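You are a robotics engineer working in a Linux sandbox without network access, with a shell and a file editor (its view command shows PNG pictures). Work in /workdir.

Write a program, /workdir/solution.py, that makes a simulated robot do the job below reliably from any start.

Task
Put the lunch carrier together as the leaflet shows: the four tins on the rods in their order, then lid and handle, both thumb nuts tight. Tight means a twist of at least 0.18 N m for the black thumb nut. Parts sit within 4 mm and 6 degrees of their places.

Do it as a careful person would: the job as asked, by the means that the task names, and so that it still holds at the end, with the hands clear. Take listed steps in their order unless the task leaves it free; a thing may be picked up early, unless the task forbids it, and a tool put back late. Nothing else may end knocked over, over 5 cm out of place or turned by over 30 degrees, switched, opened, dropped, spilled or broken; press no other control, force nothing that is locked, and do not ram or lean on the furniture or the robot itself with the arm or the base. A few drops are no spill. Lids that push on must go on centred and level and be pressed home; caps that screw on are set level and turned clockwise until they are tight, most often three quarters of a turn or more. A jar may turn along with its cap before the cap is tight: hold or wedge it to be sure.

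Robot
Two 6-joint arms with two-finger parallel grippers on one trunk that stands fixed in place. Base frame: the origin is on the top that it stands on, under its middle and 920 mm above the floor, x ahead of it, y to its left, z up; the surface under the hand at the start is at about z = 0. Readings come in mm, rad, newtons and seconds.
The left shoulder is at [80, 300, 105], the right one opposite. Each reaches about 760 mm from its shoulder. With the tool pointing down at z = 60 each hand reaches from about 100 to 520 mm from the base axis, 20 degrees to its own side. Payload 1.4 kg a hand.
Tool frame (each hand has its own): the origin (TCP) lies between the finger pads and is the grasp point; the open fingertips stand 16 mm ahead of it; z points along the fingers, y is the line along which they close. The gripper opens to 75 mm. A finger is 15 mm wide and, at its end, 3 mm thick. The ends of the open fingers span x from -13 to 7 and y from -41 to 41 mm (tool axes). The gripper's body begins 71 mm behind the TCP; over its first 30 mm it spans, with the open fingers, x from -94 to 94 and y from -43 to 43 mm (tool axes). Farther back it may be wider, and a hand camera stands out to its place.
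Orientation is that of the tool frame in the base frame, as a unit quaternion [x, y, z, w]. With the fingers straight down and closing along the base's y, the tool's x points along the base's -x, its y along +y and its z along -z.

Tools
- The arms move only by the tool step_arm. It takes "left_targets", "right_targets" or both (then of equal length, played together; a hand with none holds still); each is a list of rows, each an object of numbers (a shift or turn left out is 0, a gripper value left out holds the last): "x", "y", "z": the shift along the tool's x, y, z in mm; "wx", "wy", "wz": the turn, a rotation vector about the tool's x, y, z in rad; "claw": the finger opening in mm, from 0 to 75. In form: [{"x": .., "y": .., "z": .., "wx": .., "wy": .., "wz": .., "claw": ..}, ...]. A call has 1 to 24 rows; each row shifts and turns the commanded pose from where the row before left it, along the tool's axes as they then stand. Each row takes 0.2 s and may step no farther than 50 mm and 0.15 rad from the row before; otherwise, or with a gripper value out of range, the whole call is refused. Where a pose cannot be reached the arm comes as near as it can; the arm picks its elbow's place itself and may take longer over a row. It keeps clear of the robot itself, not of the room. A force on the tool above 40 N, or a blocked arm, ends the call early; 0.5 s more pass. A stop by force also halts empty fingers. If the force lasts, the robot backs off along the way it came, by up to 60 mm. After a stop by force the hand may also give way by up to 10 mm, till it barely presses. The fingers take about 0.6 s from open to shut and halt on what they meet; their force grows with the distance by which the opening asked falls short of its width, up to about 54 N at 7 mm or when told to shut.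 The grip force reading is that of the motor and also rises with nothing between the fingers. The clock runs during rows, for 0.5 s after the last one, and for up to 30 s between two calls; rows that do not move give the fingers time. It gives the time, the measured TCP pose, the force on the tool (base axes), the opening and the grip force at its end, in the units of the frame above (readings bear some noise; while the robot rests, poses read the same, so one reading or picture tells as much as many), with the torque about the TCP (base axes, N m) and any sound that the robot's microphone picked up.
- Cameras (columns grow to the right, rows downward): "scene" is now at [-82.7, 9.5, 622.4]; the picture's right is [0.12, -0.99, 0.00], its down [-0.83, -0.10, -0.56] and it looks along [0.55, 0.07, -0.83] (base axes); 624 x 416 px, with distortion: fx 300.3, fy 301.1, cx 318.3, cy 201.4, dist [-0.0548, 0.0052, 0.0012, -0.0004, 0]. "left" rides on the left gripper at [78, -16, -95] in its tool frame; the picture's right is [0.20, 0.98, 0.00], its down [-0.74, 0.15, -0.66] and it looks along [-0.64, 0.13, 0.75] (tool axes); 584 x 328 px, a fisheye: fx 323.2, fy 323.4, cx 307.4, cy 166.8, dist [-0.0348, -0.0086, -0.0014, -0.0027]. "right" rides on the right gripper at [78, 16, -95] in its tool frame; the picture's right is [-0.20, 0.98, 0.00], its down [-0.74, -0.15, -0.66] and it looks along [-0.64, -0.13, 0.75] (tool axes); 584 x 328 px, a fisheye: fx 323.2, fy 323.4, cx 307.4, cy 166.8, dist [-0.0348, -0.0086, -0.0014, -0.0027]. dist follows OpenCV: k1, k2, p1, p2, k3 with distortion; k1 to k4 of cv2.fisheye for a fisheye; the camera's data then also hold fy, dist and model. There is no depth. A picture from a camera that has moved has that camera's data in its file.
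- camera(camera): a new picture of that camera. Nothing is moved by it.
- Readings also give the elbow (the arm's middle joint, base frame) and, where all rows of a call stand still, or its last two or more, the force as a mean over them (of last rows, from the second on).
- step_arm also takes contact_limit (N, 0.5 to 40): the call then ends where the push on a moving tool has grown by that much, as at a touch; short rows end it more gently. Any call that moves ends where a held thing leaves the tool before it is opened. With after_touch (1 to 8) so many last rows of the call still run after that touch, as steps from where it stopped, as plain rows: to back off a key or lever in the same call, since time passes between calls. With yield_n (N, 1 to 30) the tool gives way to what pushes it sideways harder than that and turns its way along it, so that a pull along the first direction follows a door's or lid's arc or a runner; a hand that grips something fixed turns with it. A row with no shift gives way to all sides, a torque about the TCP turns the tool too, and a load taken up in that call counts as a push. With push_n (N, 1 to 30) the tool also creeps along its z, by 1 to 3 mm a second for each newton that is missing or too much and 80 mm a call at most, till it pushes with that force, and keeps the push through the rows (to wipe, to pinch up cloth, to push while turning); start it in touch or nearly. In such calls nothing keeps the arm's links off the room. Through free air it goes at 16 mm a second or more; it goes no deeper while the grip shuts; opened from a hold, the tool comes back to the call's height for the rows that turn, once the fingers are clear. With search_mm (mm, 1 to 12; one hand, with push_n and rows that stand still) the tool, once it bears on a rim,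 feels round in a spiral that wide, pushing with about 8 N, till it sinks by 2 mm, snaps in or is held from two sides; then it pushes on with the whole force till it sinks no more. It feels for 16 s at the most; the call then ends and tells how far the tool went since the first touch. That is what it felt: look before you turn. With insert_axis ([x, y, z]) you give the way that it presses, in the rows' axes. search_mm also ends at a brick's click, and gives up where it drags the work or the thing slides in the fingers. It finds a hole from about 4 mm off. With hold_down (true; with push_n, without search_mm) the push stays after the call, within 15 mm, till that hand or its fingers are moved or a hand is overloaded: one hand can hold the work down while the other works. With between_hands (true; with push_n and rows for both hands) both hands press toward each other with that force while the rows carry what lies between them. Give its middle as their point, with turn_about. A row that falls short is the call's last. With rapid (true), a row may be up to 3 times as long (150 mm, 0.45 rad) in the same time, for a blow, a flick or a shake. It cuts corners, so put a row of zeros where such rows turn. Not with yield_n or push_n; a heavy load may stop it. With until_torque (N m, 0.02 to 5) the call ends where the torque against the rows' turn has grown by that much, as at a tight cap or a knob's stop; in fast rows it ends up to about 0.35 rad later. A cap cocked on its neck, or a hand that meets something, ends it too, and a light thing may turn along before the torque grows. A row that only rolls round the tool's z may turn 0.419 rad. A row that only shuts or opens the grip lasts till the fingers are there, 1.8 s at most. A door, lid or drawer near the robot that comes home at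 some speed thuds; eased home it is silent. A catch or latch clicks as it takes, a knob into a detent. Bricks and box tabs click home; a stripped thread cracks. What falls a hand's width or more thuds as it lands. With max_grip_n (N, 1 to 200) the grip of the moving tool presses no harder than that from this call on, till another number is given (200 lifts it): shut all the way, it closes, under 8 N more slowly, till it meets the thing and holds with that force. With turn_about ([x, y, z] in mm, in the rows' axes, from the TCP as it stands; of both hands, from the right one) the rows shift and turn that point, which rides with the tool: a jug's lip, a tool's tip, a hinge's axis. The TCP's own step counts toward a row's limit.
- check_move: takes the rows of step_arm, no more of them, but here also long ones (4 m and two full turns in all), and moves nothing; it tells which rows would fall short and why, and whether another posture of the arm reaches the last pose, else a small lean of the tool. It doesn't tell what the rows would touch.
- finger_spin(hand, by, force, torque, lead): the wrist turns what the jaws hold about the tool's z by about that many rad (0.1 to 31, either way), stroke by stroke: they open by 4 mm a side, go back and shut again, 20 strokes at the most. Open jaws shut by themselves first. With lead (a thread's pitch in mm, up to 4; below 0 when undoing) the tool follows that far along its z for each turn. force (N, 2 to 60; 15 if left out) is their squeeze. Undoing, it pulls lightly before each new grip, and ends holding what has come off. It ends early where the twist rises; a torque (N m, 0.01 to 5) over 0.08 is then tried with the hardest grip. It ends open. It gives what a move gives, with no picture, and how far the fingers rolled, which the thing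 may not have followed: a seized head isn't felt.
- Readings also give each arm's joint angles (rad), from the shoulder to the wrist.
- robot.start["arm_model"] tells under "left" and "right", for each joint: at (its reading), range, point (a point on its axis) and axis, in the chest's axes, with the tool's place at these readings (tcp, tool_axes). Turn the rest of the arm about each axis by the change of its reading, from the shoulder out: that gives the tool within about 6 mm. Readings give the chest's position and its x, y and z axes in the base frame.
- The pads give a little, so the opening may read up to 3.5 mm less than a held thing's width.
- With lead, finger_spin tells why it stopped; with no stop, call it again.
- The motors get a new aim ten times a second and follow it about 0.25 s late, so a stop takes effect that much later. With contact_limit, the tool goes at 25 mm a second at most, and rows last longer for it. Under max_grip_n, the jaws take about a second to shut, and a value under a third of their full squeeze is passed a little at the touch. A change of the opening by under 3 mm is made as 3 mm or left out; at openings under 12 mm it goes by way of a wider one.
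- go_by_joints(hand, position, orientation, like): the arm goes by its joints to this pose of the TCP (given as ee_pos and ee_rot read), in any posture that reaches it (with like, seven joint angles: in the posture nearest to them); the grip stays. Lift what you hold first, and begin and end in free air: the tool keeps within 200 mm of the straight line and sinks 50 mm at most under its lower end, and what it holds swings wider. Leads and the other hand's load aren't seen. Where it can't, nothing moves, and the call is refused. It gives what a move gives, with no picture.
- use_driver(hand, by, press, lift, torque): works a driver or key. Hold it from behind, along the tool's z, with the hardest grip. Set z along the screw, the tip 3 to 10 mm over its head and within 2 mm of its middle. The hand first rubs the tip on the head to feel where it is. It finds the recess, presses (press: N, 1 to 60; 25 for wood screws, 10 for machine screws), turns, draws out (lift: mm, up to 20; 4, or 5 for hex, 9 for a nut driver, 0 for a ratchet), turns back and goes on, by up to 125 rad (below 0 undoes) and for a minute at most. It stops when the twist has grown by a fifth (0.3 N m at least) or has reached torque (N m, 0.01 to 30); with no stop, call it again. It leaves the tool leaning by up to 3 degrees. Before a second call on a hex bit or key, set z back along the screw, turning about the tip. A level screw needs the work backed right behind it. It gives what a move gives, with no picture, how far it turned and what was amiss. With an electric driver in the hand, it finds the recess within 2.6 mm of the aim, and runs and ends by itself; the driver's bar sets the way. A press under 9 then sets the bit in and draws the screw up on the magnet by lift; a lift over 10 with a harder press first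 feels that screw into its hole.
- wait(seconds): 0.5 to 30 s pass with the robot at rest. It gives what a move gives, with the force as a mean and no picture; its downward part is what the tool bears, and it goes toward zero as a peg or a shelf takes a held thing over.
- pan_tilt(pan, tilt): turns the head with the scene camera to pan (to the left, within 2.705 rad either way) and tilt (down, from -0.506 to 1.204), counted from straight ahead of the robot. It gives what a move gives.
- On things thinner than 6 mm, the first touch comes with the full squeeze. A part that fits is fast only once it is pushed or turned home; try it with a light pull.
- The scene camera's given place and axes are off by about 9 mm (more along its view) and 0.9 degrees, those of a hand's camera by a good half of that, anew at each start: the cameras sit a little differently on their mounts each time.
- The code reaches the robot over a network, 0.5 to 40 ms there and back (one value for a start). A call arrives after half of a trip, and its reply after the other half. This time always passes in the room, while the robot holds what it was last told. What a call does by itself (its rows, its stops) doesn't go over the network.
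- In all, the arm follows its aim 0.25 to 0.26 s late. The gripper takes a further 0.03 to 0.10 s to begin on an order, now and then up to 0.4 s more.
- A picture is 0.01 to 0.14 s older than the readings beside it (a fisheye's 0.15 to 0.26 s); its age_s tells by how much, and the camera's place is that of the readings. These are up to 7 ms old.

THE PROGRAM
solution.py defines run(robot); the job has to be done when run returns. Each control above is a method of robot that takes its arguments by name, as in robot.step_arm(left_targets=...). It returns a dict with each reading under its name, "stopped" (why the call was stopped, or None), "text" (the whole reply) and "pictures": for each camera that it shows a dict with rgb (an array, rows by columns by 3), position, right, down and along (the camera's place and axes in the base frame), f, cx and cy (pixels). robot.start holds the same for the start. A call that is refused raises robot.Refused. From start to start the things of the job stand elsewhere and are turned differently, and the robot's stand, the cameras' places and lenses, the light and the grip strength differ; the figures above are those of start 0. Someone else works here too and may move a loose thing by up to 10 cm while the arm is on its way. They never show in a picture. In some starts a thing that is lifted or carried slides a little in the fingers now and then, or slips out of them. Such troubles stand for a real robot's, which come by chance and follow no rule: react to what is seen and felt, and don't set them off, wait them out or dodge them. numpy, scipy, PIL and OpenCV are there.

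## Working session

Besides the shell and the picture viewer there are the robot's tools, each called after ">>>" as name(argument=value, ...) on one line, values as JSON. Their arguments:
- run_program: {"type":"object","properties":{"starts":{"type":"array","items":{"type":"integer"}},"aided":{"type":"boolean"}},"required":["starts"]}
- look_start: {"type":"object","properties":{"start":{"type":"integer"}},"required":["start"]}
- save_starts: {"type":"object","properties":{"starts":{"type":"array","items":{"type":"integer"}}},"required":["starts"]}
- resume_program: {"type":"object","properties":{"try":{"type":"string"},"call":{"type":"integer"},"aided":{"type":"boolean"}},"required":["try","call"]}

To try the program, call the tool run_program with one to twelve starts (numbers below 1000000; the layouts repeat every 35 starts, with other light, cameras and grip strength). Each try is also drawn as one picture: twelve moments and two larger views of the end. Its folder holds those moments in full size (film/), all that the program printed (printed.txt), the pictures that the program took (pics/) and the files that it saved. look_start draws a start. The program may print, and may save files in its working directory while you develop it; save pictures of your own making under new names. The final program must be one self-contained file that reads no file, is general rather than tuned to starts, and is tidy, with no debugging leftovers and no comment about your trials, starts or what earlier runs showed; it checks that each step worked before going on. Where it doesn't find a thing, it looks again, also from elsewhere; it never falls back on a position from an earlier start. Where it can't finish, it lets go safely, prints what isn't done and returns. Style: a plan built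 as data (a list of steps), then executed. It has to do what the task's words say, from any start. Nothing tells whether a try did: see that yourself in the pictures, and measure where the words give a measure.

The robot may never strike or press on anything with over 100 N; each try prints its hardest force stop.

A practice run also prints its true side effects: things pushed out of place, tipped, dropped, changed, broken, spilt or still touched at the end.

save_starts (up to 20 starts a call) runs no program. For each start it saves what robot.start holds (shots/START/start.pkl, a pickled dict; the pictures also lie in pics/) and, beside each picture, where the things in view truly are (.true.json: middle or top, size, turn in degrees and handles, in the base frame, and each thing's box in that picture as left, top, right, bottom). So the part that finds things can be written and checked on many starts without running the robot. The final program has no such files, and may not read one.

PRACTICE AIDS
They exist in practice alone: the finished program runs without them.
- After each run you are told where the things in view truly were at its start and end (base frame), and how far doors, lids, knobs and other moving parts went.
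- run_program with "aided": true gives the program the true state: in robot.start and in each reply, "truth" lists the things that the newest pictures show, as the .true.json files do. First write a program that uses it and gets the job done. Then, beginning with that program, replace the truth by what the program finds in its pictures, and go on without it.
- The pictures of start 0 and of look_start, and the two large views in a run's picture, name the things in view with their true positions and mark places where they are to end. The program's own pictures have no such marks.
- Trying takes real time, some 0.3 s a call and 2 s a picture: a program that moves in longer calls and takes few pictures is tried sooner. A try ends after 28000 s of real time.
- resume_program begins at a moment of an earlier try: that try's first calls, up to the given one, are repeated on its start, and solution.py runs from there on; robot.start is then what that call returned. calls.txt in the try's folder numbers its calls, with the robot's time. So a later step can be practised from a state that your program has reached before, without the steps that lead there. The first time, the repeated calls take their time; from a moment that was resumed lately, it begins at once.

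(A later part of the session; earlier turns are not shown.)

View /workdir/runs/032_start401/film.png

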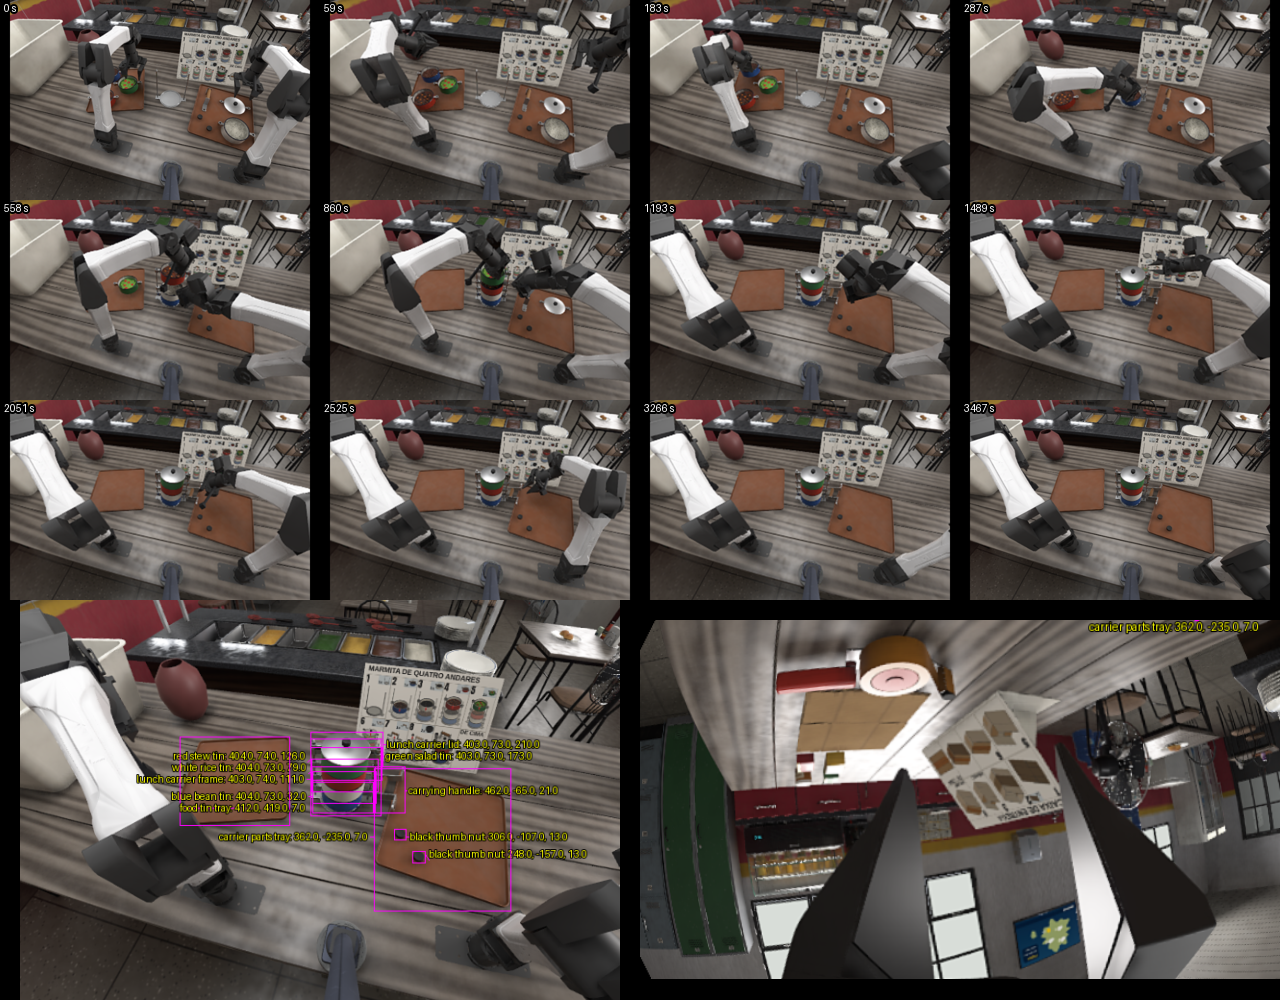

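```bash
cd /workdir; head -3 runs/032_start401/calls.txt | cut -c1-300; awk '$0 ~ /./' runs/032_start401/calls.txt | sed -n 480,600p | cut -c1-170
```

```text
1 4.2 s step_arm
2 8.3 s step_arm
3 12.9 s step_arm
480 1077.2 s step_arm
481 1078.2 s step_arm
482 1078.2 s camera
483 1080.6 s step_arm
484 1081.6 s step_arm
485 1082.5 s step_arm
486 1083.6 s step_arm
487 1084.5 s step_arm
488 1085.7 s step_arm
489 1087.8 s step_arm
490 1091.5 s step_arm
491 1092.7 s step_arm
492 1093.4 s step_arm
493 1094.5 s step_arm
494 1097.0 s step_arm
495 1101.4 s step_arm
496 1105.6 s step_arm
497 1105.6 s camera
498 1109.8 s step_arm
499 1109.9 s camera
500 1113.5 s step_arm
501 1113.5 s camera
502 1116.5 s step_arm
503 1116.5 s camera
504 1118.9 s step_arm
505 1118.9 s camera
506 1123.0 s step_arm
507 1123.0 s camera
508 1125.4 s step_arm
509 1125.4 s camera
510 1130.9 s step_arm
511 1134.1 s step_arm
512 1134.1 s camera
513 1138.7 s step_arm
514 1138.7 s camera
515 1144.1 s step_arm
516 1146.7 s step_arm
517 1146.7 s camera
518 1150.7 s step_arm
519 1150.7 s camera
520 1153.7 s step_arm
521 1153.8 s camera
522 1156.2 s step_arm
523 1156.2 s camera
524 1160.4 s step_arm
525 1160.4 s camera
526 1164.0 s step_arm
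527 1168.2 s step_arm
528 1168.2 s camera
529 1172.4 s step_arm
530 1172.4 s camera
531 1176.0 s step_arm
532 1176.0 s camera
533 1179.0 s step_arm
534 1179.0 s camera
535 1181.4 s step_arm
536 1181.5 s camera
537 1185.5 s step_arm
538 1185.5 s camera
539 1187.9 s step_arm
540 1187.9 s camera
541 1193.3 s step_arm
542 1196.5 s step_arm
543 1196.5 s camera
544 1201.1 s step_arm
545 1201.1 s camera
546 1206.5 s step_arm
547 1209.1 s step_arm
548 1209.1 s camera
549 1213.1 s step_arm
550 1213.1 s camera
551 1216.1 s step_arm
552 1216.2 s camera
553 1218.5 s step_arm
554 1218.6 s camera
555 1222.8 s step_arm
556 1222.8 s camera
557 1226.4 s step_arm
558 1260.3 s step_arm
559 1260.3 s camera
560 1264.1 s step_arm
561 1264.1 s camera
562 1267.7 s step_arm
563 1267.8 s camera
564 1270.5 s step_arm
565 1270.5 s camera
566 1272.7 s step_arm
567 1272.8 s camera
568 1277.0 s step_arm
569 1277.0 s camera
570 1279.4 s step_arm
571 1279.4 s camera
572 1284.8 s step_arm
573 1288.3 s step_arm
574 1288.4 s camera
575 1293.0 s step_arm
576 1293.0 s camera
577 1298.5 s step_arm
578 1301.6 s step_arm
579 1301.7 s camera
580 1305.4 s step_arm
581 1305.5 s camera
582 1308.4 s step_arm
583 1308.5 s camera
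584 1310.6 s step_arm
585 1310.7 s camera
586 1314.6 s step_arm
587 1314.7 s camera
588 1318.4 s step_arm
589 1322.4 s step_arm
590 1322.5 s camera
591 1326.4 s step_arm
592 1326.5 s camera
593 1329.8 s step_arm
594 1329.9 s camera
595 1333.0 s step_arm
596 1333.1 s camera
597 1335.4 s step_arm
598 1335.5 s camera
599 1339.3 s step_arm
600 1339.3 s camera
```

```bash
cd /workdir; cat src/88_skills.py
```

```text
# ---------------------------------------------------------------- taking and leaving things

def look_closely(cell, hand, thing, shots):
    """One more picture of a standing thing; its pose is then as this hand's newest picture has it."""
    shots.append(cell.snap(hand))
    camera, before = shots[-1].pose, thing.pose
    around = cell.things if thing in cell.things else [thing]
    found = best_fit(shots, {thing: np.r_[[0.3 * DEG] * 2, 0.06, 5, 5, 1.5]}, around)
    thing.pose = camera @ inverse(shots[-1].pose) @ thing.pose if found else before
    return found


def check_hold(hand):
    low, high = GRIPS[hand.held.shape].width
    if not low < hand.opening < high:
        thing, hand.held = hand.held, None
        thing.pose = standing(*thing.pose[:2, 3], TRAY_FLOOR, yaw_of(thing.pose))
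        raise Trouble("the fingers don't hold the %s" % thing.name)


def approach(cell, hand, thing, grip, opening):
    """Bring the open fingers around the thing, looking at it on the way."""
    hand.claw, shots = opening, []
    cell.travel(hand, hand.solve(thing.pose @ grip @ shift(z=-STAND_OFF)))
    for back, within in ((STAND_OFF / 2, 2), (0, 1.2)):
        if not look_closely(cell, hand, thing, shots):
            raise Trouble("the %s is not where it was" % thing.name)
        goal = thing.pose @ grip @ shift(z=-back)
        blocked = cell.slide(hand, goal, GENTLE, contact_limit=20) or norm(hand.miss(goal)) > 7 or hand.pressed()
        if not blocked:
            hand.learn(0.7)
            cell.settle(hand, goal, within, rounds=4)
        if blocked or norm(hand.miss(goal)) > 4:
            raise Trouble("the hand met something on its way to the %s" % thing.name)


def take(cell, hand, thing, grip):
    park(cell, cell.other(hand))
    cell.last_grip = hand, thing.pose @ grip
    approach(cell, hand, thing, grip, GRIPS[thing.shape].opening)
    cell.set_claw([hand], 0, max_grip_n=FULL_GRIP)
    hand.held, hand.grip = thing, inverse(thing.pose) @ hand.where()
    check_hold(hand)
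    hand.wanted = hand.now


def over_rods(cell, thing):
    """Whether the thing's holes are about in line with the rods."""
    holes = carry(inverse(cell.frame.pose) @ thing.pose, thing.shape.holes)
    return np.hypot(np.abs(holes[:, 0]) - ROD_X, holes[:, 1]).max() < 25


def lift(cell, hand):
    """Raise the held thing straight up, clear of the rods or of the table; returns whether it came along."""
    thing, start = hand.held, hand.meant()
    threaded = over_rods(cell, thing)
    height = max((CLEAR_ABOVE if threaded else LIFT + TRAY_FLOOR) - thing.pose[2, 3], 1)
    for up in np.linspace(0, height, 2 + int(height // 55))[1:]:
        cell.slide(hand, shift(z=up) @ start, GENTLE if threaded else 8)
        check_hold(hand)
        if hand.miss(hand.meant())[:, 2].min() < -16:
            return False
    hand.learn(0.7)
    return True


def ease(cell, hand):
    """Take the strain off the arm: aim for where it is."""
    hand.held, hand.wanted, hand.heading = None, hand.now, np.zeros(6)
    cell.slide(hand, hand.where(), GENTLE, still=0)


def let_go(cell, hand, check=True):
    """Open the fingers, draw back along them, and see that the thing has stayed."""
    thing, shots = hand.held, []
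    ease(cell, hand)
    cell.set_claw([hand], GRIPS[thing.shape].opening)
    thing.pose, start = levelled(thing.pose), hand.meant()
    for back in (STAND_OFF / 2, STAND_OFF):
        cell.slide(hand, start @ shift(z=-back), 8, still=2)
        hand.learn(0.7)
        stays = not check or look_closely(cell, hand, thing, shots)
    if not stays:
        raise Trouble("the %s is not where it was put" % thing.name)


def set_down(cell, hand, pose):
    """Lower the held thing from just above a pose till it stands, and leave it there."""
    thing = hand.held
    for depth in (2, 6, 10, 14):
        cell.slide(hand, shift(z=-depth) @ pose @ hand.grip, GENTLE)
        check_hold(hand)
        if hand.miss(hand.meant())[:, 2].mean() > 3.5 or hand.pressed():
            break
    if over_rods(cell, thing):
        cell.wiggle(hand)
        check_hold(hand)
    if abs(thing.pose[2, 3] - pose[2, 3]) > 9:
        raise Trouble("the %s doesn't come to stand" % thing.name)
    thing.pose = standing(*thing.pose[:2, 3], pose[2, 3], yaw_of(thing.pose))
    let_go(cell, hand)


def put_aside(cell, hand, place):
    above = shift(z=LIFT) @ place @ hand.grip
    cell.travel(hand, hand.solve(above))
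    check_hold(hand)
    cell.settle(hand, shift(z=10 - LIFT) @ above, 2, rounds=4)
    set_down(cell, hand, place)


def fetch(cell, thing, goal_costs):
    """Get the thing into a hand, in a grip that suits its goal; returns that hand."""
    for detour in (400, 1000, 3000, 9000):
        hand, grip, place = next_move(cell, thing, goal_costs, detour)
        take(cell, hand, thing, grip)
        if not lift(cell, hand):
            raise Trouble("the %s doesn't come up" % thing.name)
        if place is None:
            return hand
        put_aside(cell, hand, place)
    raise Trouble("no grip on the %s that suits its place" % thing.name)


# ---------------------------------------------------------------- the frame

AZIMUTHS = np.arange(-180, 180, 5) * DEG
STRETCHED = 56 * DEG    # with the elbow straighter than this, the joints stick too much for fine work


def widest_window(fine):
    """The highest azimuth and the width of the longest stretch of AZIMUTHS that is fine."""
    edges = np.flatnonzero(np.diff(np.r_[0, fine, 0])).reshape(-1, 2)
    first, end = max(edges, key=lambda pair: pair[1] - pair[0], default=(0, 0))
    return AZIMUTHS[end - 1], (end - 1 - first) * 5 * DEG


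def on_rod(stand, side, height, azimuth=0.):
    """The pose of a nut at this height on the left (-1) or right (1) rod, with the frame at this stand."""
    rod = -side * np.sign(stand[1, 0]) * ROD_X
    return shift(*carry(stand, [[rod, 0, height]])[0]) @ turn(Z, azimuth)


def turning_grip(azimuth, tilt):
    return shift(z=15) @ leaning(azimuth, tilt) @ shift(z=-4)


def nut_room(cell, stand):
    """With the frame at this stand, a measure of how far the nuts can be turned in one go, at their start and later."""
    handle, widths = Thing("handle", HANDLE, stand @ shift(z=SEAT_HEIGHTS["handle"])), []

    def width(hand, side, grip, heights):
        tools = shift(z=heights) @ (on_rod(stand, side, ROD_TOP, AZIMUTHS) @ grip)[:, None]
        bent = np.nan_to_num(hand.solve(tools[:, 0])[:, 2]) > STRETCHED
        return widest_window(bent & np.isfinite(Room(hand, GRIPS[NUT].opening, [handle]).cost(tools, 3)))[1]

    for hand in cell.hands:
        starting = max(width(each, hand.side, knob_grips(13.5)[3], [-8, 18]) for each in cell.hands)
        later = max(width(hand, hand.side, turning_grip(0, tilt * DEG), [-8, -3]) for tilt in (55, 65, 75))
        widths += [2 * starting - 10 * DEG, later - 15 * DEG]
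    return min(*widths, 65 * DEG)


def best_stand(cell):
    """The free pose near the frame's own that leaves the most room for the nuts, and that room."""
    x, y, yaw = combinations(np.arange(322, 367, 22), np.arange(-150, 151, 10) + cell.frame.pose[1, 3],
                             np.array([80, 90, 100]) * DEG)
    stands = standing(x, y, 0, yaw)
    gaps = clearances(cell, cell.frame, stands) * ~over_tray(cell, stands)
    free = np.flatnonzero(gaps >= min(14, gaps.max() - 4))
    rooms = np.array([nut_room(cell, stands[k]) for k in free])
    best = np.argmax(rooms / DEG + 0.2 * gaps[free] - 0.03 * norm((stands[free] - cell.frame.pose)[:, :2, 3]))
    return stands[free[best]], rooms[best]


def dragged(pose, rod, target):
    """The frame's poses while one rod (x in its axes) is led straight to a target, and the other trails."""
    (lead, trail), poses = carry(pose, [[rod, 0, 0], [-rod, 0, 0]])[:, :2], []
    for lead in np.linspace(lead, target, 25):
        along = unit(lead - trail)
        trail = lead - 2 * ROD_X * along
        poses.append(standing(*(lead + trail) / 2, pose[2, 3], math.atan2(*(along * rod)[::-1])))
    return np.array(poses[::4])


def drags(cell, pose, rod, targets):
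    """The ways to slide the frame from a pose by leading a rod to the targets: (cost, hand, grip, poses on the way)."""
    grips = GRIPS[FRAME].poses[GRIPS[FRAME].poses[:, 0, 3] * rod > 0]
    at_hand = [(hand, grips[np.isfinite(grip_cost(cell, hand, cell.frame, pose[None], grips, 1)[0])])
               for hand in cell.hands]
    for way in (dragged(pose, rod, target) for target in targets):
        bumps = np.maximum(4 - clearances(cell, cell.frame, way[1:]).min(), 0)
        trailing = [Thing("rod", ROD, each @ shift(-rod)) for each in way[::2]]
        options = [(cost, hand, grip) for hand, own in at_hand
                   for cost, grip in zip(grip_cost(cell, hand, cell.frame, way, own, 1, trailing).max(0), own)]
        cost, hand, grip = min(options, key=lambda option: option[0], default=(np.inf, None, None))
        if np.isfinite(cost) and norm(way[-1] - way[0]).max() > 8:
            yield 15 + math.sqrt(cost) + 6 * bumps, hand, grip, way


def cost_to_go(cell, pose, rod, stand, moves):
    """What it costs to get the frame to the stand by so many drags, this rod first; what they leave counts too."""
    left = min(norm(carry(pose - end, eyelets(0))).sum() for end in (stand, stand @ turn(Z, math.pi)))
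    onward = drags(cell, pose, rod, carry(stand, eyelets(0))[:, :2]) if moves and left > 30 else []
    return min([left] + [cost + cost_to_go(cell, way[-1], -rod, stand, moves - 1) for cost, _, _, way in onward])


def next_drag(cell, stand):
    """The best first drag, if any: a rod is led to the stand, or beyond it so that the other rod trails there."""
    pose, moves = cell.frame.pose, [(np.inf, None)]
    spots = carry(stand, [[ROD_X, 0, 0], [0, 0, 0], [-ROD_X, 0, 0]])[:, :2]
    for rod in (ROD_X, -ROD_X):
        beyond = ROD_X * unit(spots - carry(pose, [[-rod, 0, 0]])[0, :2])
        for cost, *move in drags(cell, pose, rod, np.vstack([spots, spots + beyond, spots + 2 * beyond])):
            moves.append((cost + cost_to_go(cell, move[-1][-1], -rod, stand, 2), move))
    return min(moves, key=lambda move: move[0])[1]


def set_up_frame(cell):
    """Slide the frame by its rods, one at a time, till the hands will have room to turn both nuts."""
    frame = cell.frame
    if nut_room(cell, frame.pose) > 47 * DEG:
        return
    stand, best_room = best_stand(cell)
    for attempt in range(6):
        enough = min(best_room - 12 * DEG, 47 * DEG) - 2 * DEG * attempt
        if nut_room(cell, frame.pose) > enough or not (move := next_drag(cell, stand)):
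            break
        hand, grip, way = move
        take(cell, hand, frame, grip)
        stopped = cell.drive({hand: hand.solve(way @ inverse(way[0]) @ hand.meant())}, 10, still=2)
        if stopped:
            raise Trouble("the frame doesn't slide: " + stopped)
        let_go(cell, hand, check=False)
        look_again(cell)
    if nut_room(cell, frame.pose) < 12 * DEG:
        raise Trouble("the frame can't be stood so that both rods are in reach")


# ---------------------------------------------------------------- putting parts on the rods

def gauge(cell, hand, places):
    """Find the held part and the rods in the same pictures, by both hands."""
    part, frame = hand.held, cell.frame
    shots = views_from(cell, cell.other(hand), places) + [cell.snap(hand)]
    check_hold(hand)
    before = part.pose, frame.pose
    if not best_fit(shots, {part: np.r_[[3 * DEG] * 3, 4, 4, 4], frame: standing_spread(3, 1)}, cell.things):
        part.pose, frame.pose = before
        raise Trouble("the %s and the rods are not where they should be" % part.name)
    cell.follow_frame()
    hand.grip = inverse(part.pose) @ hand.where()


def slip_over_tips(cell, hand, seat, places):
    """One try at getting the holes over the rods' tips; if it fails the part is back above them."""
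    part = hand.held
    depth = min(14., ROD_TOP - part.shape.holes[0, 2] - seat[2, 3] - 3)

    def at(gap):
        return cell.frame.pose @ shift(z=ROD_TOP + gap - part.shape.holes[0, 2] - seat[2, 3]) @ seat @ hand.grip

    cell.settle(hand, at(7), 1.2)
    gauge(cell, hand, places)
    cell.settle(hand, at(4), 0.9, rounds=14)
    for gap in np.linspace(-3, -depth, 3):
        if cell.ease_down(hand, at(gap), 2) or np.abs(hand.miss(at(gap))).max() > 4:
            break
    else:
        gauge(cell, hand, places)
        if np.abs(hand.miss(at(gap))).max() < 3.5:
            return True
    cell.slide(hand, shift(z=12 - gap) @ hand.meant(), GENTLE)
    gauge(cell, hand, places)
    return False


def put_on_rods(cell, name):
    part, frame, height = cell.named(name), cell.frame, SEAT_HEIGHTS[name]
    if is_seated(cell, part):
        return
    seats, grips, rise = shift(z=height) @ turn(Z, [0, math.pi]), GRIPS[part.shape].poses, CLEAR_ABOVE - height
    costs = {hand: grip_cost(cell, hand, part, frame.pose @ seats, grips, rise).min(0) for hand in cell.hands}
    hand = fetch(cell, part, costs)
    seat = seats[grip_cost(cell, hand, part, frame.pose @ seats, hand.grip[None], rise).argmin()]
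    above = frame.pose @ shift(z=rise) @ seat @ hand.grip
    cell.travel(hand, hand.solve(above))
    check_hold(hand)
    cell.settle(hand, above, 2.5, rounds=4)
    places = stations(cell, cell.other(hand), [part, frame], frame.pose[:3, 3] + [0, 0, CLEAR_ABOVE], 3)
    gauge(cell, hand, places)
    if not any(slip_over_tips(cell, hand, seat, places) for _ in range(4)):
        raise Trouble("the %s doesn't go onto the rods" % name)
    park(cell, cell.other(hand))
    way = part.pose[2, 3] - height - 8
    for up in np.linspace(way, 0, 2 + int(abs(way) // 50))[1:] if way > 0 else []:
        goal = frame.pose @ shift(z=up + 8) @ seat @ hand.grip
        stopped = cell.ease_down(hand, goal, 5, GENTLE)
        check_hold(hand)
        if stopped or hand.miss(goal)[:, 2].max() > 7:
            raise Trouble("the %s sticks on the rods" % name)
    set_down(cell, hand, frame.pose @ seat)
    if not is_seated(cell, part):
        raise Trouble("the %s doesn't sit in its place" % name)
```

```bash
cd /workdir; cat src/40_shapes.py src/85_grips.py src/82_look.py
```

```text
# ---------------------------------------------------------------- shapes: edges to look for, solids that hide and block

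class Solid:
    """The convex hull of some points."""

    def __init__(self, points):
        self.points = np.array(points, float)
        self.planes = np.unique(ConvexHull(self.points).equations.round(4), axis=0)
        self.low, self.high = self.points.min(0), self.points.max(0)

    def distance(self, points, within):
        """From each point to the solid; right to a few mm up to `within`."""
        distance = norm(np.maximum(np.maximum(self.low - points, points - self.high), 0))
        near = distance < within
        by_planes = (points[near] @ self.planes[:, :3].T + self.planes[:, 3]).max(-1)
        distance[near] = np.where(distance[near] > 0, np.maximum(distance[near], by_planes), by_planes)
        return distance

    def hides(self, eye, points, grown):
        outside = self.planes[:, :3] @ eye + self.planes[:, 3] - grown
        rate = (points - eye) @ self.planes[:, :3].T
        crossing = -outside / np.where(np.abs(rate) < 1e-9, 1e-9, rate)
        return np.where(rate <= -1e-9, crossing, 0).max(1) < np.where(rate > -1e-9, crossing, 1).min(1, initial=1)


def drum(radius, bottom, top, x=0., top_radius=None):
    angles = np.linspace(0, 2 * math.pi, 24 if radius > 20 else 10, endpoint=False)
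    return Solid([(x + r * math.cos(a), r * math.sin(a), z) for a in angles
                  for r, z in ((radius, bottom), (top_radius or radius, top))])


def block(xs, ys, zs):
    return Solid(np.transpose(combinations(xs, ys, zs)))


def edge_points(points, tangents, thickness):
    """Rows of (point, tangent, signed offset): an edge itself, or the two outlines of a tube around it."""
    return np.vstack([np.c_[points, tangents, np.full(len(points), offset)] for offset in {thickness, -thickness}])


def ring(radius, z, x=0., tube=0., spacing=None):
    count = round(2 * math.pi * radius / (spacing or (4 if radius > 20 else 2)))
    angles = np.arange(count) * 2 * math.pi / count
    cos, sin, zero = np.cos(angles), np.sin(angles), np.zeros(count)
    return edge_points(np.c_[x + radius * cos, radius * sin, zero + z], np.c_[-sin, cos, zero], tube)


def line(start, end, tube=0., spacing=2.5):
    start, end = np.array(start, float), np.array(end, float)
    count = math.ceil(norm(end - start) / spacing)
    points = start + ((np.arange(count) + 0.5) / count)[:, None] * (end - start)
    return edge_points(points, np.tile(unit(end - start), (count, 1)), tube)


def upright(radius, bottom, top, x=0., spacing=2.5):
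    return line((x, 0, bottom), (x, 0, top), radius, spacing)


def path(*corners, spacing=2.5):
    return np.vstack([line(a, b, spacing=spacing) for a, b in zip(corners, corners[1:])])


def on_both_sides(*edges):
    edges = np.vstack(edges)
    return np.vstack([edges, edges * [-1, -1, 1, -1, -1, 1, 1]])


@dataclass(eq=False)
class Shape:
    """Origin under the middle, x towards an eyelet."""
    body: np.ndarray
    ends: np.ndarray
    solids: list
    holes: np.ndarray = field(default_factory=lambda: np.zeros((1, 3)))    # where the rods go in

    def __post_init__(self):
        self.edges = np.vstack([self.body, self.ends])
        self.points = np.vstack([solid.points for solid in self.solids])
        self.radius, self.height = norm(self.points[:, :2]).max(), self.points[:, 2].max()


def eyelets(z):
    return np.array([[ROD_X, 0, z], [-ROD_X, 0, z]])


NO_EDGES = np.zeros((0, 7))
ROD_X, ROD_TOP, TRAY_FLOOR = 80., 222., 4.
TIN = Shape(
    np.vstack([ring(59.7, 50.9, tube=1.3), ring(59.8, 5.5), ring(54.5, 0), upright(59.8, 8, 47)]),
    on_both_sides(ring(8.8, 48.3, ROD_X), ring(4, 48.3, ROD_X), ring(8.8, 30.7, ROD_X), ring(4, 30.7, ROD_X),
                  upright(8.8, 32, 47, ROD_X, 1.5),
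                  *[line((62, y, z), (72, y, z), spacing=2) for y in (5.7, -5.7) for z in (31.5, 47.5)]),
    [drum(59.8, 5.5, 50), drum(54.5, 0, 5.5), block((-74, 74), (-5.7, 5.7), (31.5, 47.5))]
    + [drum(8.8, 30.7, 48.3, x) for x in (ROD_X, -ROD_X)], eyelets(30.7))
FRAME = Shape(
    np.vstack([ring(66, 6.5), ring(59.5, 8.8)]),
    on_both_sides(path((67, 12.7, 6.5), (92.5, 12.7, 6.5), (92.5, -12.7, 6.5), (67, -12.7, 6.5)),
                  upright(2.8, 8, 209, ROD_X, 4), upright(3.1, 212, 220.5, ROD_X, 1.5),
                  ring(1.9, ROD_TOP, ROD_X, spacing=0.7)),
    [drum(66, 0, 6.5), block((-92.5, 92.5), (-12.7, 12.7), (0, 6.5))]
    + [drum(2.8, 6.5, ROD_TOP, x) for x in (ROD_X, -ROD_X)])
ROD = Shape(NO_EDGES, NO_EDGES, [drum(12, 0, ROD_TOP + 6)])    # with some allowance for where it may trail
LID = Shape(
    np.vstack([ring(61.8, 9), ring(10.3, 31), ring(10.3, 20.7), upright(10.3, 22, 30)]),
    on_both_sides(ring(8.8, 14.9, ROD_X), ring(3.9, 14.9, ROD_X), ring(8.8, 6, ROD_X),
                  line((63, 5.8, 14), (72, 5.8, 14)), line((63, -5.8, 14), (72, -5.8, 14))),
    [drum(61.8, 8, 16, top_radius=20), drum(10.3, 16, 31)] + [drum(8.8, 6, 14.9, x) for x in (ROD_X, -ROD_X)], eyelets(6))
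HANDLE = Shape(
    line((-30, 0, 53), (30, 0, 53), 9.9),
    on_both_sides(ring(11.6, 7.1, ROD_X), ring(4, 7.1, ROD_X),
                  path((74, 12, 6.2), (40.5, 12, 6.2), (40.5, 12, 63), (40.5, -12, 63), (40.5, -12, 6.2), (74, -12, 6.2))),
    [block((-40, 40), (-7, 7), (46, 60))] + [block((39 * side, 41 * side), (-12, 12), (0, 63)) for side in (1, -1)]
    + [block((41 * side, 88 * side), (-9, 9), (0, 6)) for side in (1, -1)], eyelets(0))
NUT = Shape(
    np.vstack([ring(13.5, 18), ring(13.5, 8.5), upright(13.5, 10, 17, spacing=1.5)]),
    np.vstack([ring(8.5, 1), upright(8.5, 2, 8, spacing=1.5)]),
    [drum(13.5, 8.5, 18), drum(8.5, 0, 8.5)])
TRAY = Shape(
    on_both_sides(line((164, -158, 14.5), (164, 158, 14.5), spacing=8),
                  line((-144, 178.5, 14.5), (144, 178.5, 14.5), spacing=8)),
    NO_EDGES,
    [block((-164, 164), (-178, 178), (0, TRAY_FLOOR))]
    + [block((156 * side, 163 * side), (-178, 178), (0, 14)) for side in (1, -1)]
    + [block((-164, 164), (170 * side, 177 * side), (0, 14)) for side in (1, -1)])


# ---------------------------------------------------------------- choosing grips and places

KNOB_TILTS = np.array([28, 34, 40, 46]) * DEG


@dataclass
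class Grips:
    """Poses of the tool in a thing's own axes, the opening to come with, and what it reads when the thing is held."""
    poses: np.ndarray
    opening: float
    width: tuple


def rim_grips():
    lug, side, ahead, tilt = combinations([0, math.pi], [1, -1], np.arange(35, 146, 10) * DEG,
                                          np.array([33, 40, 47]) * DEG)
    height = 39.5 + 16 * np.cos(tilt) + 6 * np.sin(tilt)
    return turn(Z, lug - side * ahead) @ shift(59.2, 0, height) @ leaning(side * math.pi / 2, tilt)


def knob_grips(height):
    azimuth, tilt = combinations(np.arange(0, 360, 15) * DEG, KNOB_TILTS)
    return shift(z=height) @ leaning(azimuth, tilt) @ shift(z=-9)


def bar_grips():
    end, around, along = combinations([0, math.pi], np.arange(-50, 51, 10) * DEG, np.arange(0, 51, 10) * DEG)
    return turn(Z, end) @ shift(z=53.3) @ turn(X, around) @ leaning(0, along) @ shift(z=-4)


def rod_grips():
    rod, height, azimuth, tilt = combinations([0, math.pi], [70, 100], np.arange(30, 331, 15) * DEG,
                                              np.array([58, 66]) * DEG)
    return turn(Z, rod) @ shift(ROD_X, 0, height) @ leaning(azimuth, tilt) @ shift(z=-3)


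GRIPS = {FRAME: Grips(rod_grips(), 44, (1.2, 9)), TIN: Grips(rim_grips(), 22, (1.2, 8)),
         LID: Grips(knob_grips(26.5), 40, (15, 24)), HANDLE: Grips(bar_grips(), 40, (14, 23)),
         NUT: Grips(knob_grips(13.5), 44, (21, 30))}
STAND_OFF, LIFT, CLEAR_ABOVE, FULL_GRIP = 55., 45., ROD_TOP + 13, 200


def grip_steps(tools, lift):
    """The tool at a grip, on its way there along the fingers, and above it."""
    return np.stack([tools @ shift(z=-back) for back in (0, STAND_OFF / 2, STAND_OFF)]
                    + [shift(z=up) @ tools for up in np.linspace(0, lift, 2 + int(lift // 35))[1:]], -3)


def grip_cost(cell, hand, thing, poses, grips, lift=LIFT, also=()):
    """[pose, grip]: how awkward it is for the hand to take or leave the thing there, with the other arm parked."""
    middles, radii = balls_of(cell.other(hand), mirrored(cell.other(hand), PARKED), NARROW)
    room = Room(hand, GRIPS[thing.shape].opening, [other for other in (*cell.things, *also) if other is not thing],
                other_arm=(middles[radii > 40], radii[radii > 40] + 8))
    tools = poses[:, None] @ grips
    tilt, reach = np.arccos(np.clip(-tools[..., 2, 2], -1, 1)) / DEG, norm((tools - hand.base)[..., :2, 3])
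    return room.cost(grip_steps(tools, lift)) + (tilt - 30) ** 2 / 4 + np.maximum(reach - 460, 0) ** 2 / 4


def clearances(cell, thing, poses):
    """For each pose the gap from the thing's outline to all else, the trays' floors left aside."""
    others = [Thing("rim", Shape(NO_EDGES, NO_EDGES, TRAY.solids[1:]), other.pose) if other.shape is TRAY else other
              for other in cell.things if other is not thing]
    outline = thing.shape.edges[::6, :3] * [1, 1, 0] + [0, 0, 3]
    return gaps_to(others + FIXTURES, carry(poses, outline), np.zeros(len(outline))).min(1)


def over_tray(cell, poses):
    return np.any([tray.shape.solids[0].distance(carry(inverse(tray.pose), poses[:, :3, 3] * [1, 1, 0]), 1) < 1
                   for tray in cell.things if tray.shape is TRAY], 0)


def free_places(cell, thing):
    """Poses in which the thing can stand for a while: on the table or on a tray's floor, clear of all else."""
    x, y, yaw = combinations(np.arange(130, 480, 25), np.arange(-200, 620, 25), np.arange(0, 180, 22.5) * DEG)
    poses = standing(x, y, 0, yaw)
    poses[over_tray(cell, poses), 2, 3] = TRAY_FLOOR
    apart = np.min([norm(poses[:, :2, 3] - other.pose[:2, 3]) for other in cell.things
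                    if other is not thing and other.shape is not TRAY], 0)
    poses = poses[(clearances(cell, thing, poses) > 14) & (apart > 70)]
    poses = poses[cell.chance.permutation(len(poses))[:120]]
    return np.concatenate([poses, poses @ turn(Z, math.pi)])


def next_move(cell, thing, goal_costs, detour):
    """How to bring the thing nearer to its goal: (hand, grip, where to put it down or None for the goal itself).

    goal_costs holds for each hand and grip how awkward the goal is to reach so; detour is what putting it down costs."""
    grips, moves = GRIPS[thing.shape].poses, []
    here = {hand: grip_cost(cell, hand, thing, thing.pose[None], grips)[0] for hand in cell.hands}
    for hand, tool in cell.failed_grips:
        apart = (thing.pose @ grips - tool)[:, :3]
        here[hand] += 500 * np.exp(-norm(apart[..., 3]) / 300 - norm(apart[..., 2]))
    for hand in cell.hands:
        costs = here[hand] + goal_costs[hand]
        moves.append((costs.min(), hand, grips[costs.argmin()], None))
    least = min(costs.min() for costs in here.values()) + min(costs.min() for costs in goal_costs.values())
    if min(move[0] for move in moves) > least + detour:
        places = free_places(cell, thing)

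        def by_way_of_places(hand, costs):
            best = np.argsort(costs)[:np.clip(np.sum(costs < costs.min() + 400), 1, 14)]
            total = grip_cost(cell, hand, thing, places, grips[best]) + costs[best]
            return total.min(1), best[total.argmin(1)]

        onward = np.min([by_way_of_places(hand, goal_costs[hand])[0] for hand in cell.hands], 0)
        for hand in cell.hands:
            costs, chosen = by_way_of_places(hand, here[hand])
            best = np.argmin(costs + onward)
            moves.append((costs[best] + onward[best] + detour, hand, grips[chosen[best]], places[best]))
    cost, *move = min(moves, key=lambda move: move[0])
    if not np.isfinite(cost):
        raise Trouble("no way to bring the %s to its place" % thing.name)
    return move


# ---------------------------------------------------------------- looking around

# The right arm's joints, in degrees, for pictures of its half of the table from well above all that stands there.
SURVEY = np.array([
    [-21, -18, 95, 79, 42, 47], [-8, -6, 87, 55, -16, 108], [2, 3, 81, 68, 34, 107], [19, 5, 89, 22, 32, 106],
    [26, -18, 110, 25, 38, 106], [37, 7, 64, 79, 16, 41], [55, -11, 83, 77, 16, 49], [57, -9, 95, 79, -51, -108],
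    [-29, -2, 84, 74, -25, -105], [-31, 7, 67, 73, 16, 49], [-31, 4, 80, 68, 41, 108], [-56, 15, 65, 68, 28, 103],
    [-60, -1, 86, 79, 48, 100], [-57, -10, 86, 71, 25, 43]]) * DEG
PARKED = np.array([-50, -25, 88, 72, 0, 0]) * DEG
PARTS = [("blue tin", TIN), ("white tin", TIN), ("red tin", TIN), ("green tin", TIN), ("lid", LID), ("frame", FRAME),
         ("handle", HANDLE), ("first nut", NUT), ("second nut", NUT)]
# The leaflet's order from the bottom up, and how high above the frame's foot each part comes to sit.
SEAT_HEIGHTS = {"blue tin": 6., "white tin": 53., "red tin": 100., "green tin": 147., "lid": 194.5, "handle": 208.5}


def mirrored(hand, angles):
    return hand.true(angles * [hand.side, 1, 1, 1, hand.side, hand.side])


def park(cell, hand):
    if norm(hand.true(hand.wanted) - mirrored(hand, PARKED)) > 0.1:
        cell.travel(hand, mirrored(hand, PARKED))


def rise(cell):
    """Take both hands straight up out of whatever stands around them, leaning only as the wrists need."""
    for hand in cell.hands:
        x, y, z = hand.where()[:3, 3]
        outward = math.atan2(y - hand.base[1, 3], x - hand.base[0, 3])
        heights = np.linspace(z, 310, 20)[1:]
        tools = shift(x, y, heights) @ leaning(outward, np.interp(heights, [140, 180, 220, 310], [2, 9, 22, 42]) * DEG)
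        stopped = cell.drive({hand: hand.solve(tools)}, LADEN)
        if stopped:
            raise Trouble("the %s hand could not rise: %s" % (hand.name, stopped))
        hand.claw = NARROW


def survey_shots(cell, scatter):
    """Pictures of the whole table; scatter (rad) makes the views differ from earlier ones."""
    shots = []
    for hand in cell.hands:
        if hand.held:
            continue
        hand.claw = NARROW
        for angles in SURVEY:
            tries = np.array([mirrored(hand, angles + cell.chance.normal(0, scatter + 0.005 * k, 6)) for k in range(30)])
            fine = np.isfinite(cell.room(hand).cost(hand.tool(tries)[:, None], least=18))
            if fine.any():
                cell.travel(hand, tries[fine.argmax()])
                shots.append(cell.snap(hand))
        park(cell, hand)
    return shots


def find_parts(shots):
    """The parts and trays that the pictures show, and those that they don't."""
    plan, known, missing = GroundPlan(shots, WORK_AREA), [], []
    for name, shape in PARTS + [("tray", TRAY)] * 2:
        thing = Thing(name, shape, np.eye(4))
        found = identify(plan, thing, [0 if shape in (FRAME, TRAY) else TRAY_FLOOR], known)
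        (known if found else missing).append(thing)
    return known, missing


def survey(cell):
    """Calibrate the arms, and find the parts and the trays."""
    rise(cell)
    for attempt in range(3):
        shots = survey_shots(cell, 0.05 * attempt)
        calibration = Calibration(cell.hands, shots)
        rims = tin_rims(shots)
        calibration.anchor({rim: standing_spread(8) for rim in rims}, rims)
        known, missing = find_parts(shots)
        if not missing:
            calibration.anchor({thing: standing_spread(2) for thing in known}, known)
            for thing in known:
                thing.pose = levelled(thing.pose)
            cell.things = known
            cell.frame = cell.named("frame")
            return
    raise Trouble("not found: " + ", ".join(thing.name for thing in missing))


def stands_there(shots, thing, things):
    """Whether the pictures show the thing about where it is thought to be; if so its pose is put right."""
    before, rivals = thing.pose, []
    for pose, spread in ((levelled(before), standing_spread(3, 1)), (before, leaning_spread(3)))[:1 + can_lean(thing)]:
        thing.pose = pose
        views = best_shots(shots, thing, things, 8)
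        if views:
            best_fit(views, {thing: spread}, things)
            rivals.append(copy.copy(thing))
    thing.pose = before
    return choose_pose(thing, rivals)


def whole_carrier(cell):
    """The frame and all that is on it as one thing, which is easier to see than any of its parts."""
    parts = [(part.shape, seat[:3, 3]) for part, seat in {cell.frame: shift(), **cell.seats}.items()]
    body = np.vstack([shape.body + np.r_[place, 0, 0, 0, 0] for shape, place in parts])
    ends = np.vstack([shape.ends + np.r_[place, 0, 0, 0, 0] for shape, place in parts])
    solids = [Solid(solid.points + place) for shape, place in parts for solid in shape.solids]
    return Thing("carrier", Shape(body, ends, solids), cell.frame.pose)


def look_again(cell):
    """Look over the whole table, and search for all that is not where it was."""
    for attempt in range(3):
        shots, carrier = survey_shots(cell, 0.05 * attempt), whole_carrier(cell)
        things = [carrier] + [thing for thing in cell.things if thing is not cell.frame and thing not in cell.seats]
        known = [thing for thing in things if stands_there(shots, thing, things)]
        plan = GroundPlan(shots, WORK_AREA)
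        for thing in things:
            feet = [0] if thing is carrier or thing.shape is TRAY else [TRAY_FLOOR, 0] + can_lean(thing) * [10]
            if thing not in known and identify(plan, thing, feet, known, can_lean(thing)):
                known.append(thing)
        cell.stand_frame(carrier.pose[:3, 3], yaw_of(carrier.pose))
        lost = [thing.name for thing in things
                if thing not in known and thing.shape is not TRAY and not has_slid_down(cell, shots, thing)]
        if not lost:
            return
        print("Not seen:", ", ".join(lost))


def is_seated(cell, part):
    """Whether the part is in its place on the rods; if so it counts as one with the frame from now on."""
    for seat in shift(z=SEAT_HEIGHTS[part.name]) @ turn(Z, [0, math.pi]):
        if norm(carry(part.pose - cell.frame.pose @ seat, part.shape.holes)).max() < 7:
            cell.seats[part] = seat
    return part in cell.seats


def has_slid_down(cell, shots, part):
    """Whether a part that has left the fingers over the rods has come to its seat by itself."""
    if part.name not in SEAT_HEIGHTS or list(SEAT_HEIGHTS).index(part.name) != len(cell.seats):
        return False
    before, part.pose = part.pose, cell.frame.pose @ shift(z=SEAT_HEIGHTS[part.name])
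    if stands_there(shots, part, cell.things) and is_seated(cell, part):
        return True
    part.pose = before
    return False


def stations(cell, hand, targets, focus, count):
    """True angles from which the hand's camera sees much of the targets' ends around the focus, from several sides."""
    tries, draw, hand.claw = 9000, cell.chance.uniform, NARROW
    outward = math.atan2(*(focus - hand.base[:3, 3])[1::-1])
    tools = leaning(outward + draw(-1.3, 1.3, tries), draw(0.1, 1.3, tries)) @ turn(Z, draw(-2, 2, tries))
    rays = unit(np.c_[draw(-0.5, 0.5, tries), draw(-0.3, 0.1, tries), np.ones(tries)])
    rays = ((tools @ hand.camera_on_tool())[:, :3, :3] @ rays[..., None])[..., 0]
    for nearest, farthest in ((150, 270), (270, 350), (350, 450)):
        tools[:, :3, 3] += focus - draw(nearest, farthest, (tries, 1)) * rays - (tools @ hand.camera_on_tool())[:, :3, 3]
        free = tools[(hand.room(hand.solve(tools)) > 4 * DEG) & (rays[:, 2] < 0.1)][:1200]
        free = free[np.isfinite(cell.room(hand).cost(free[:, None], least=24))][:100]
        if len(free) >= count:
            break
    else:
        raise Trouble("the %s hand finds no place to look from" % hand.name)
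    shot, worth, cameras = copy.copy(hand.last_shot), np.zeros(len(free)), free @ hand.camera_on_tool()
    shot.postures = {each: (each.now, each.opening) for each in cell.hands}
    things = [thing for thing in cell.things if thing.shape is not TRAY and norm(thing.pose[:2, 3] - focus[:2]) < 100]
    for k, shot.pose in enumerate(cameras):
        for thing in targets:
            index, points = seen_edges(shot, thing, things)[:2]
            weight = (index >= len(thing.shape.body)) * np.exp(-(norm(points - focus) / 130) ** 4)
            weight *= 200 / norm(points - shot.pose[:3, 3])
            worth[k] += sum(math.sqrt(weight[side * thing.shape.edges[index, 0] > 0].sum()) for side in (1, -1))
    ways, chosen = unit(focus - cameras[:, :3, 3]), []
    for _ in range(count):
        chosen.append(worth.argmax())
        worth *= 1 - 0.9 * np.maximum(dot(ways, ways[chosen[-1]]), 0) ** 4
    return list(hand.solve(free[chosen]))


def views_from(cell, hand, places):
    """A picture from each of the places, the nearest first; one that can't be reached gives way to the hand's own."""
    shots, left = [], list(range(len(places)))
    while left:
        left.sort(key=lambda k: -norm(places[k] - hand.true(hand.wanted)))
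        k = left.pop()
        try:
            if norm(places[k] - hand.true(hand.wanted)) > 0.01:
                cell.travel(hand, places[k])
        except NoWay:
            places[k] = hand.true(hand.wanted)
        shots.append(cell.snap(hand))
    return shots
```

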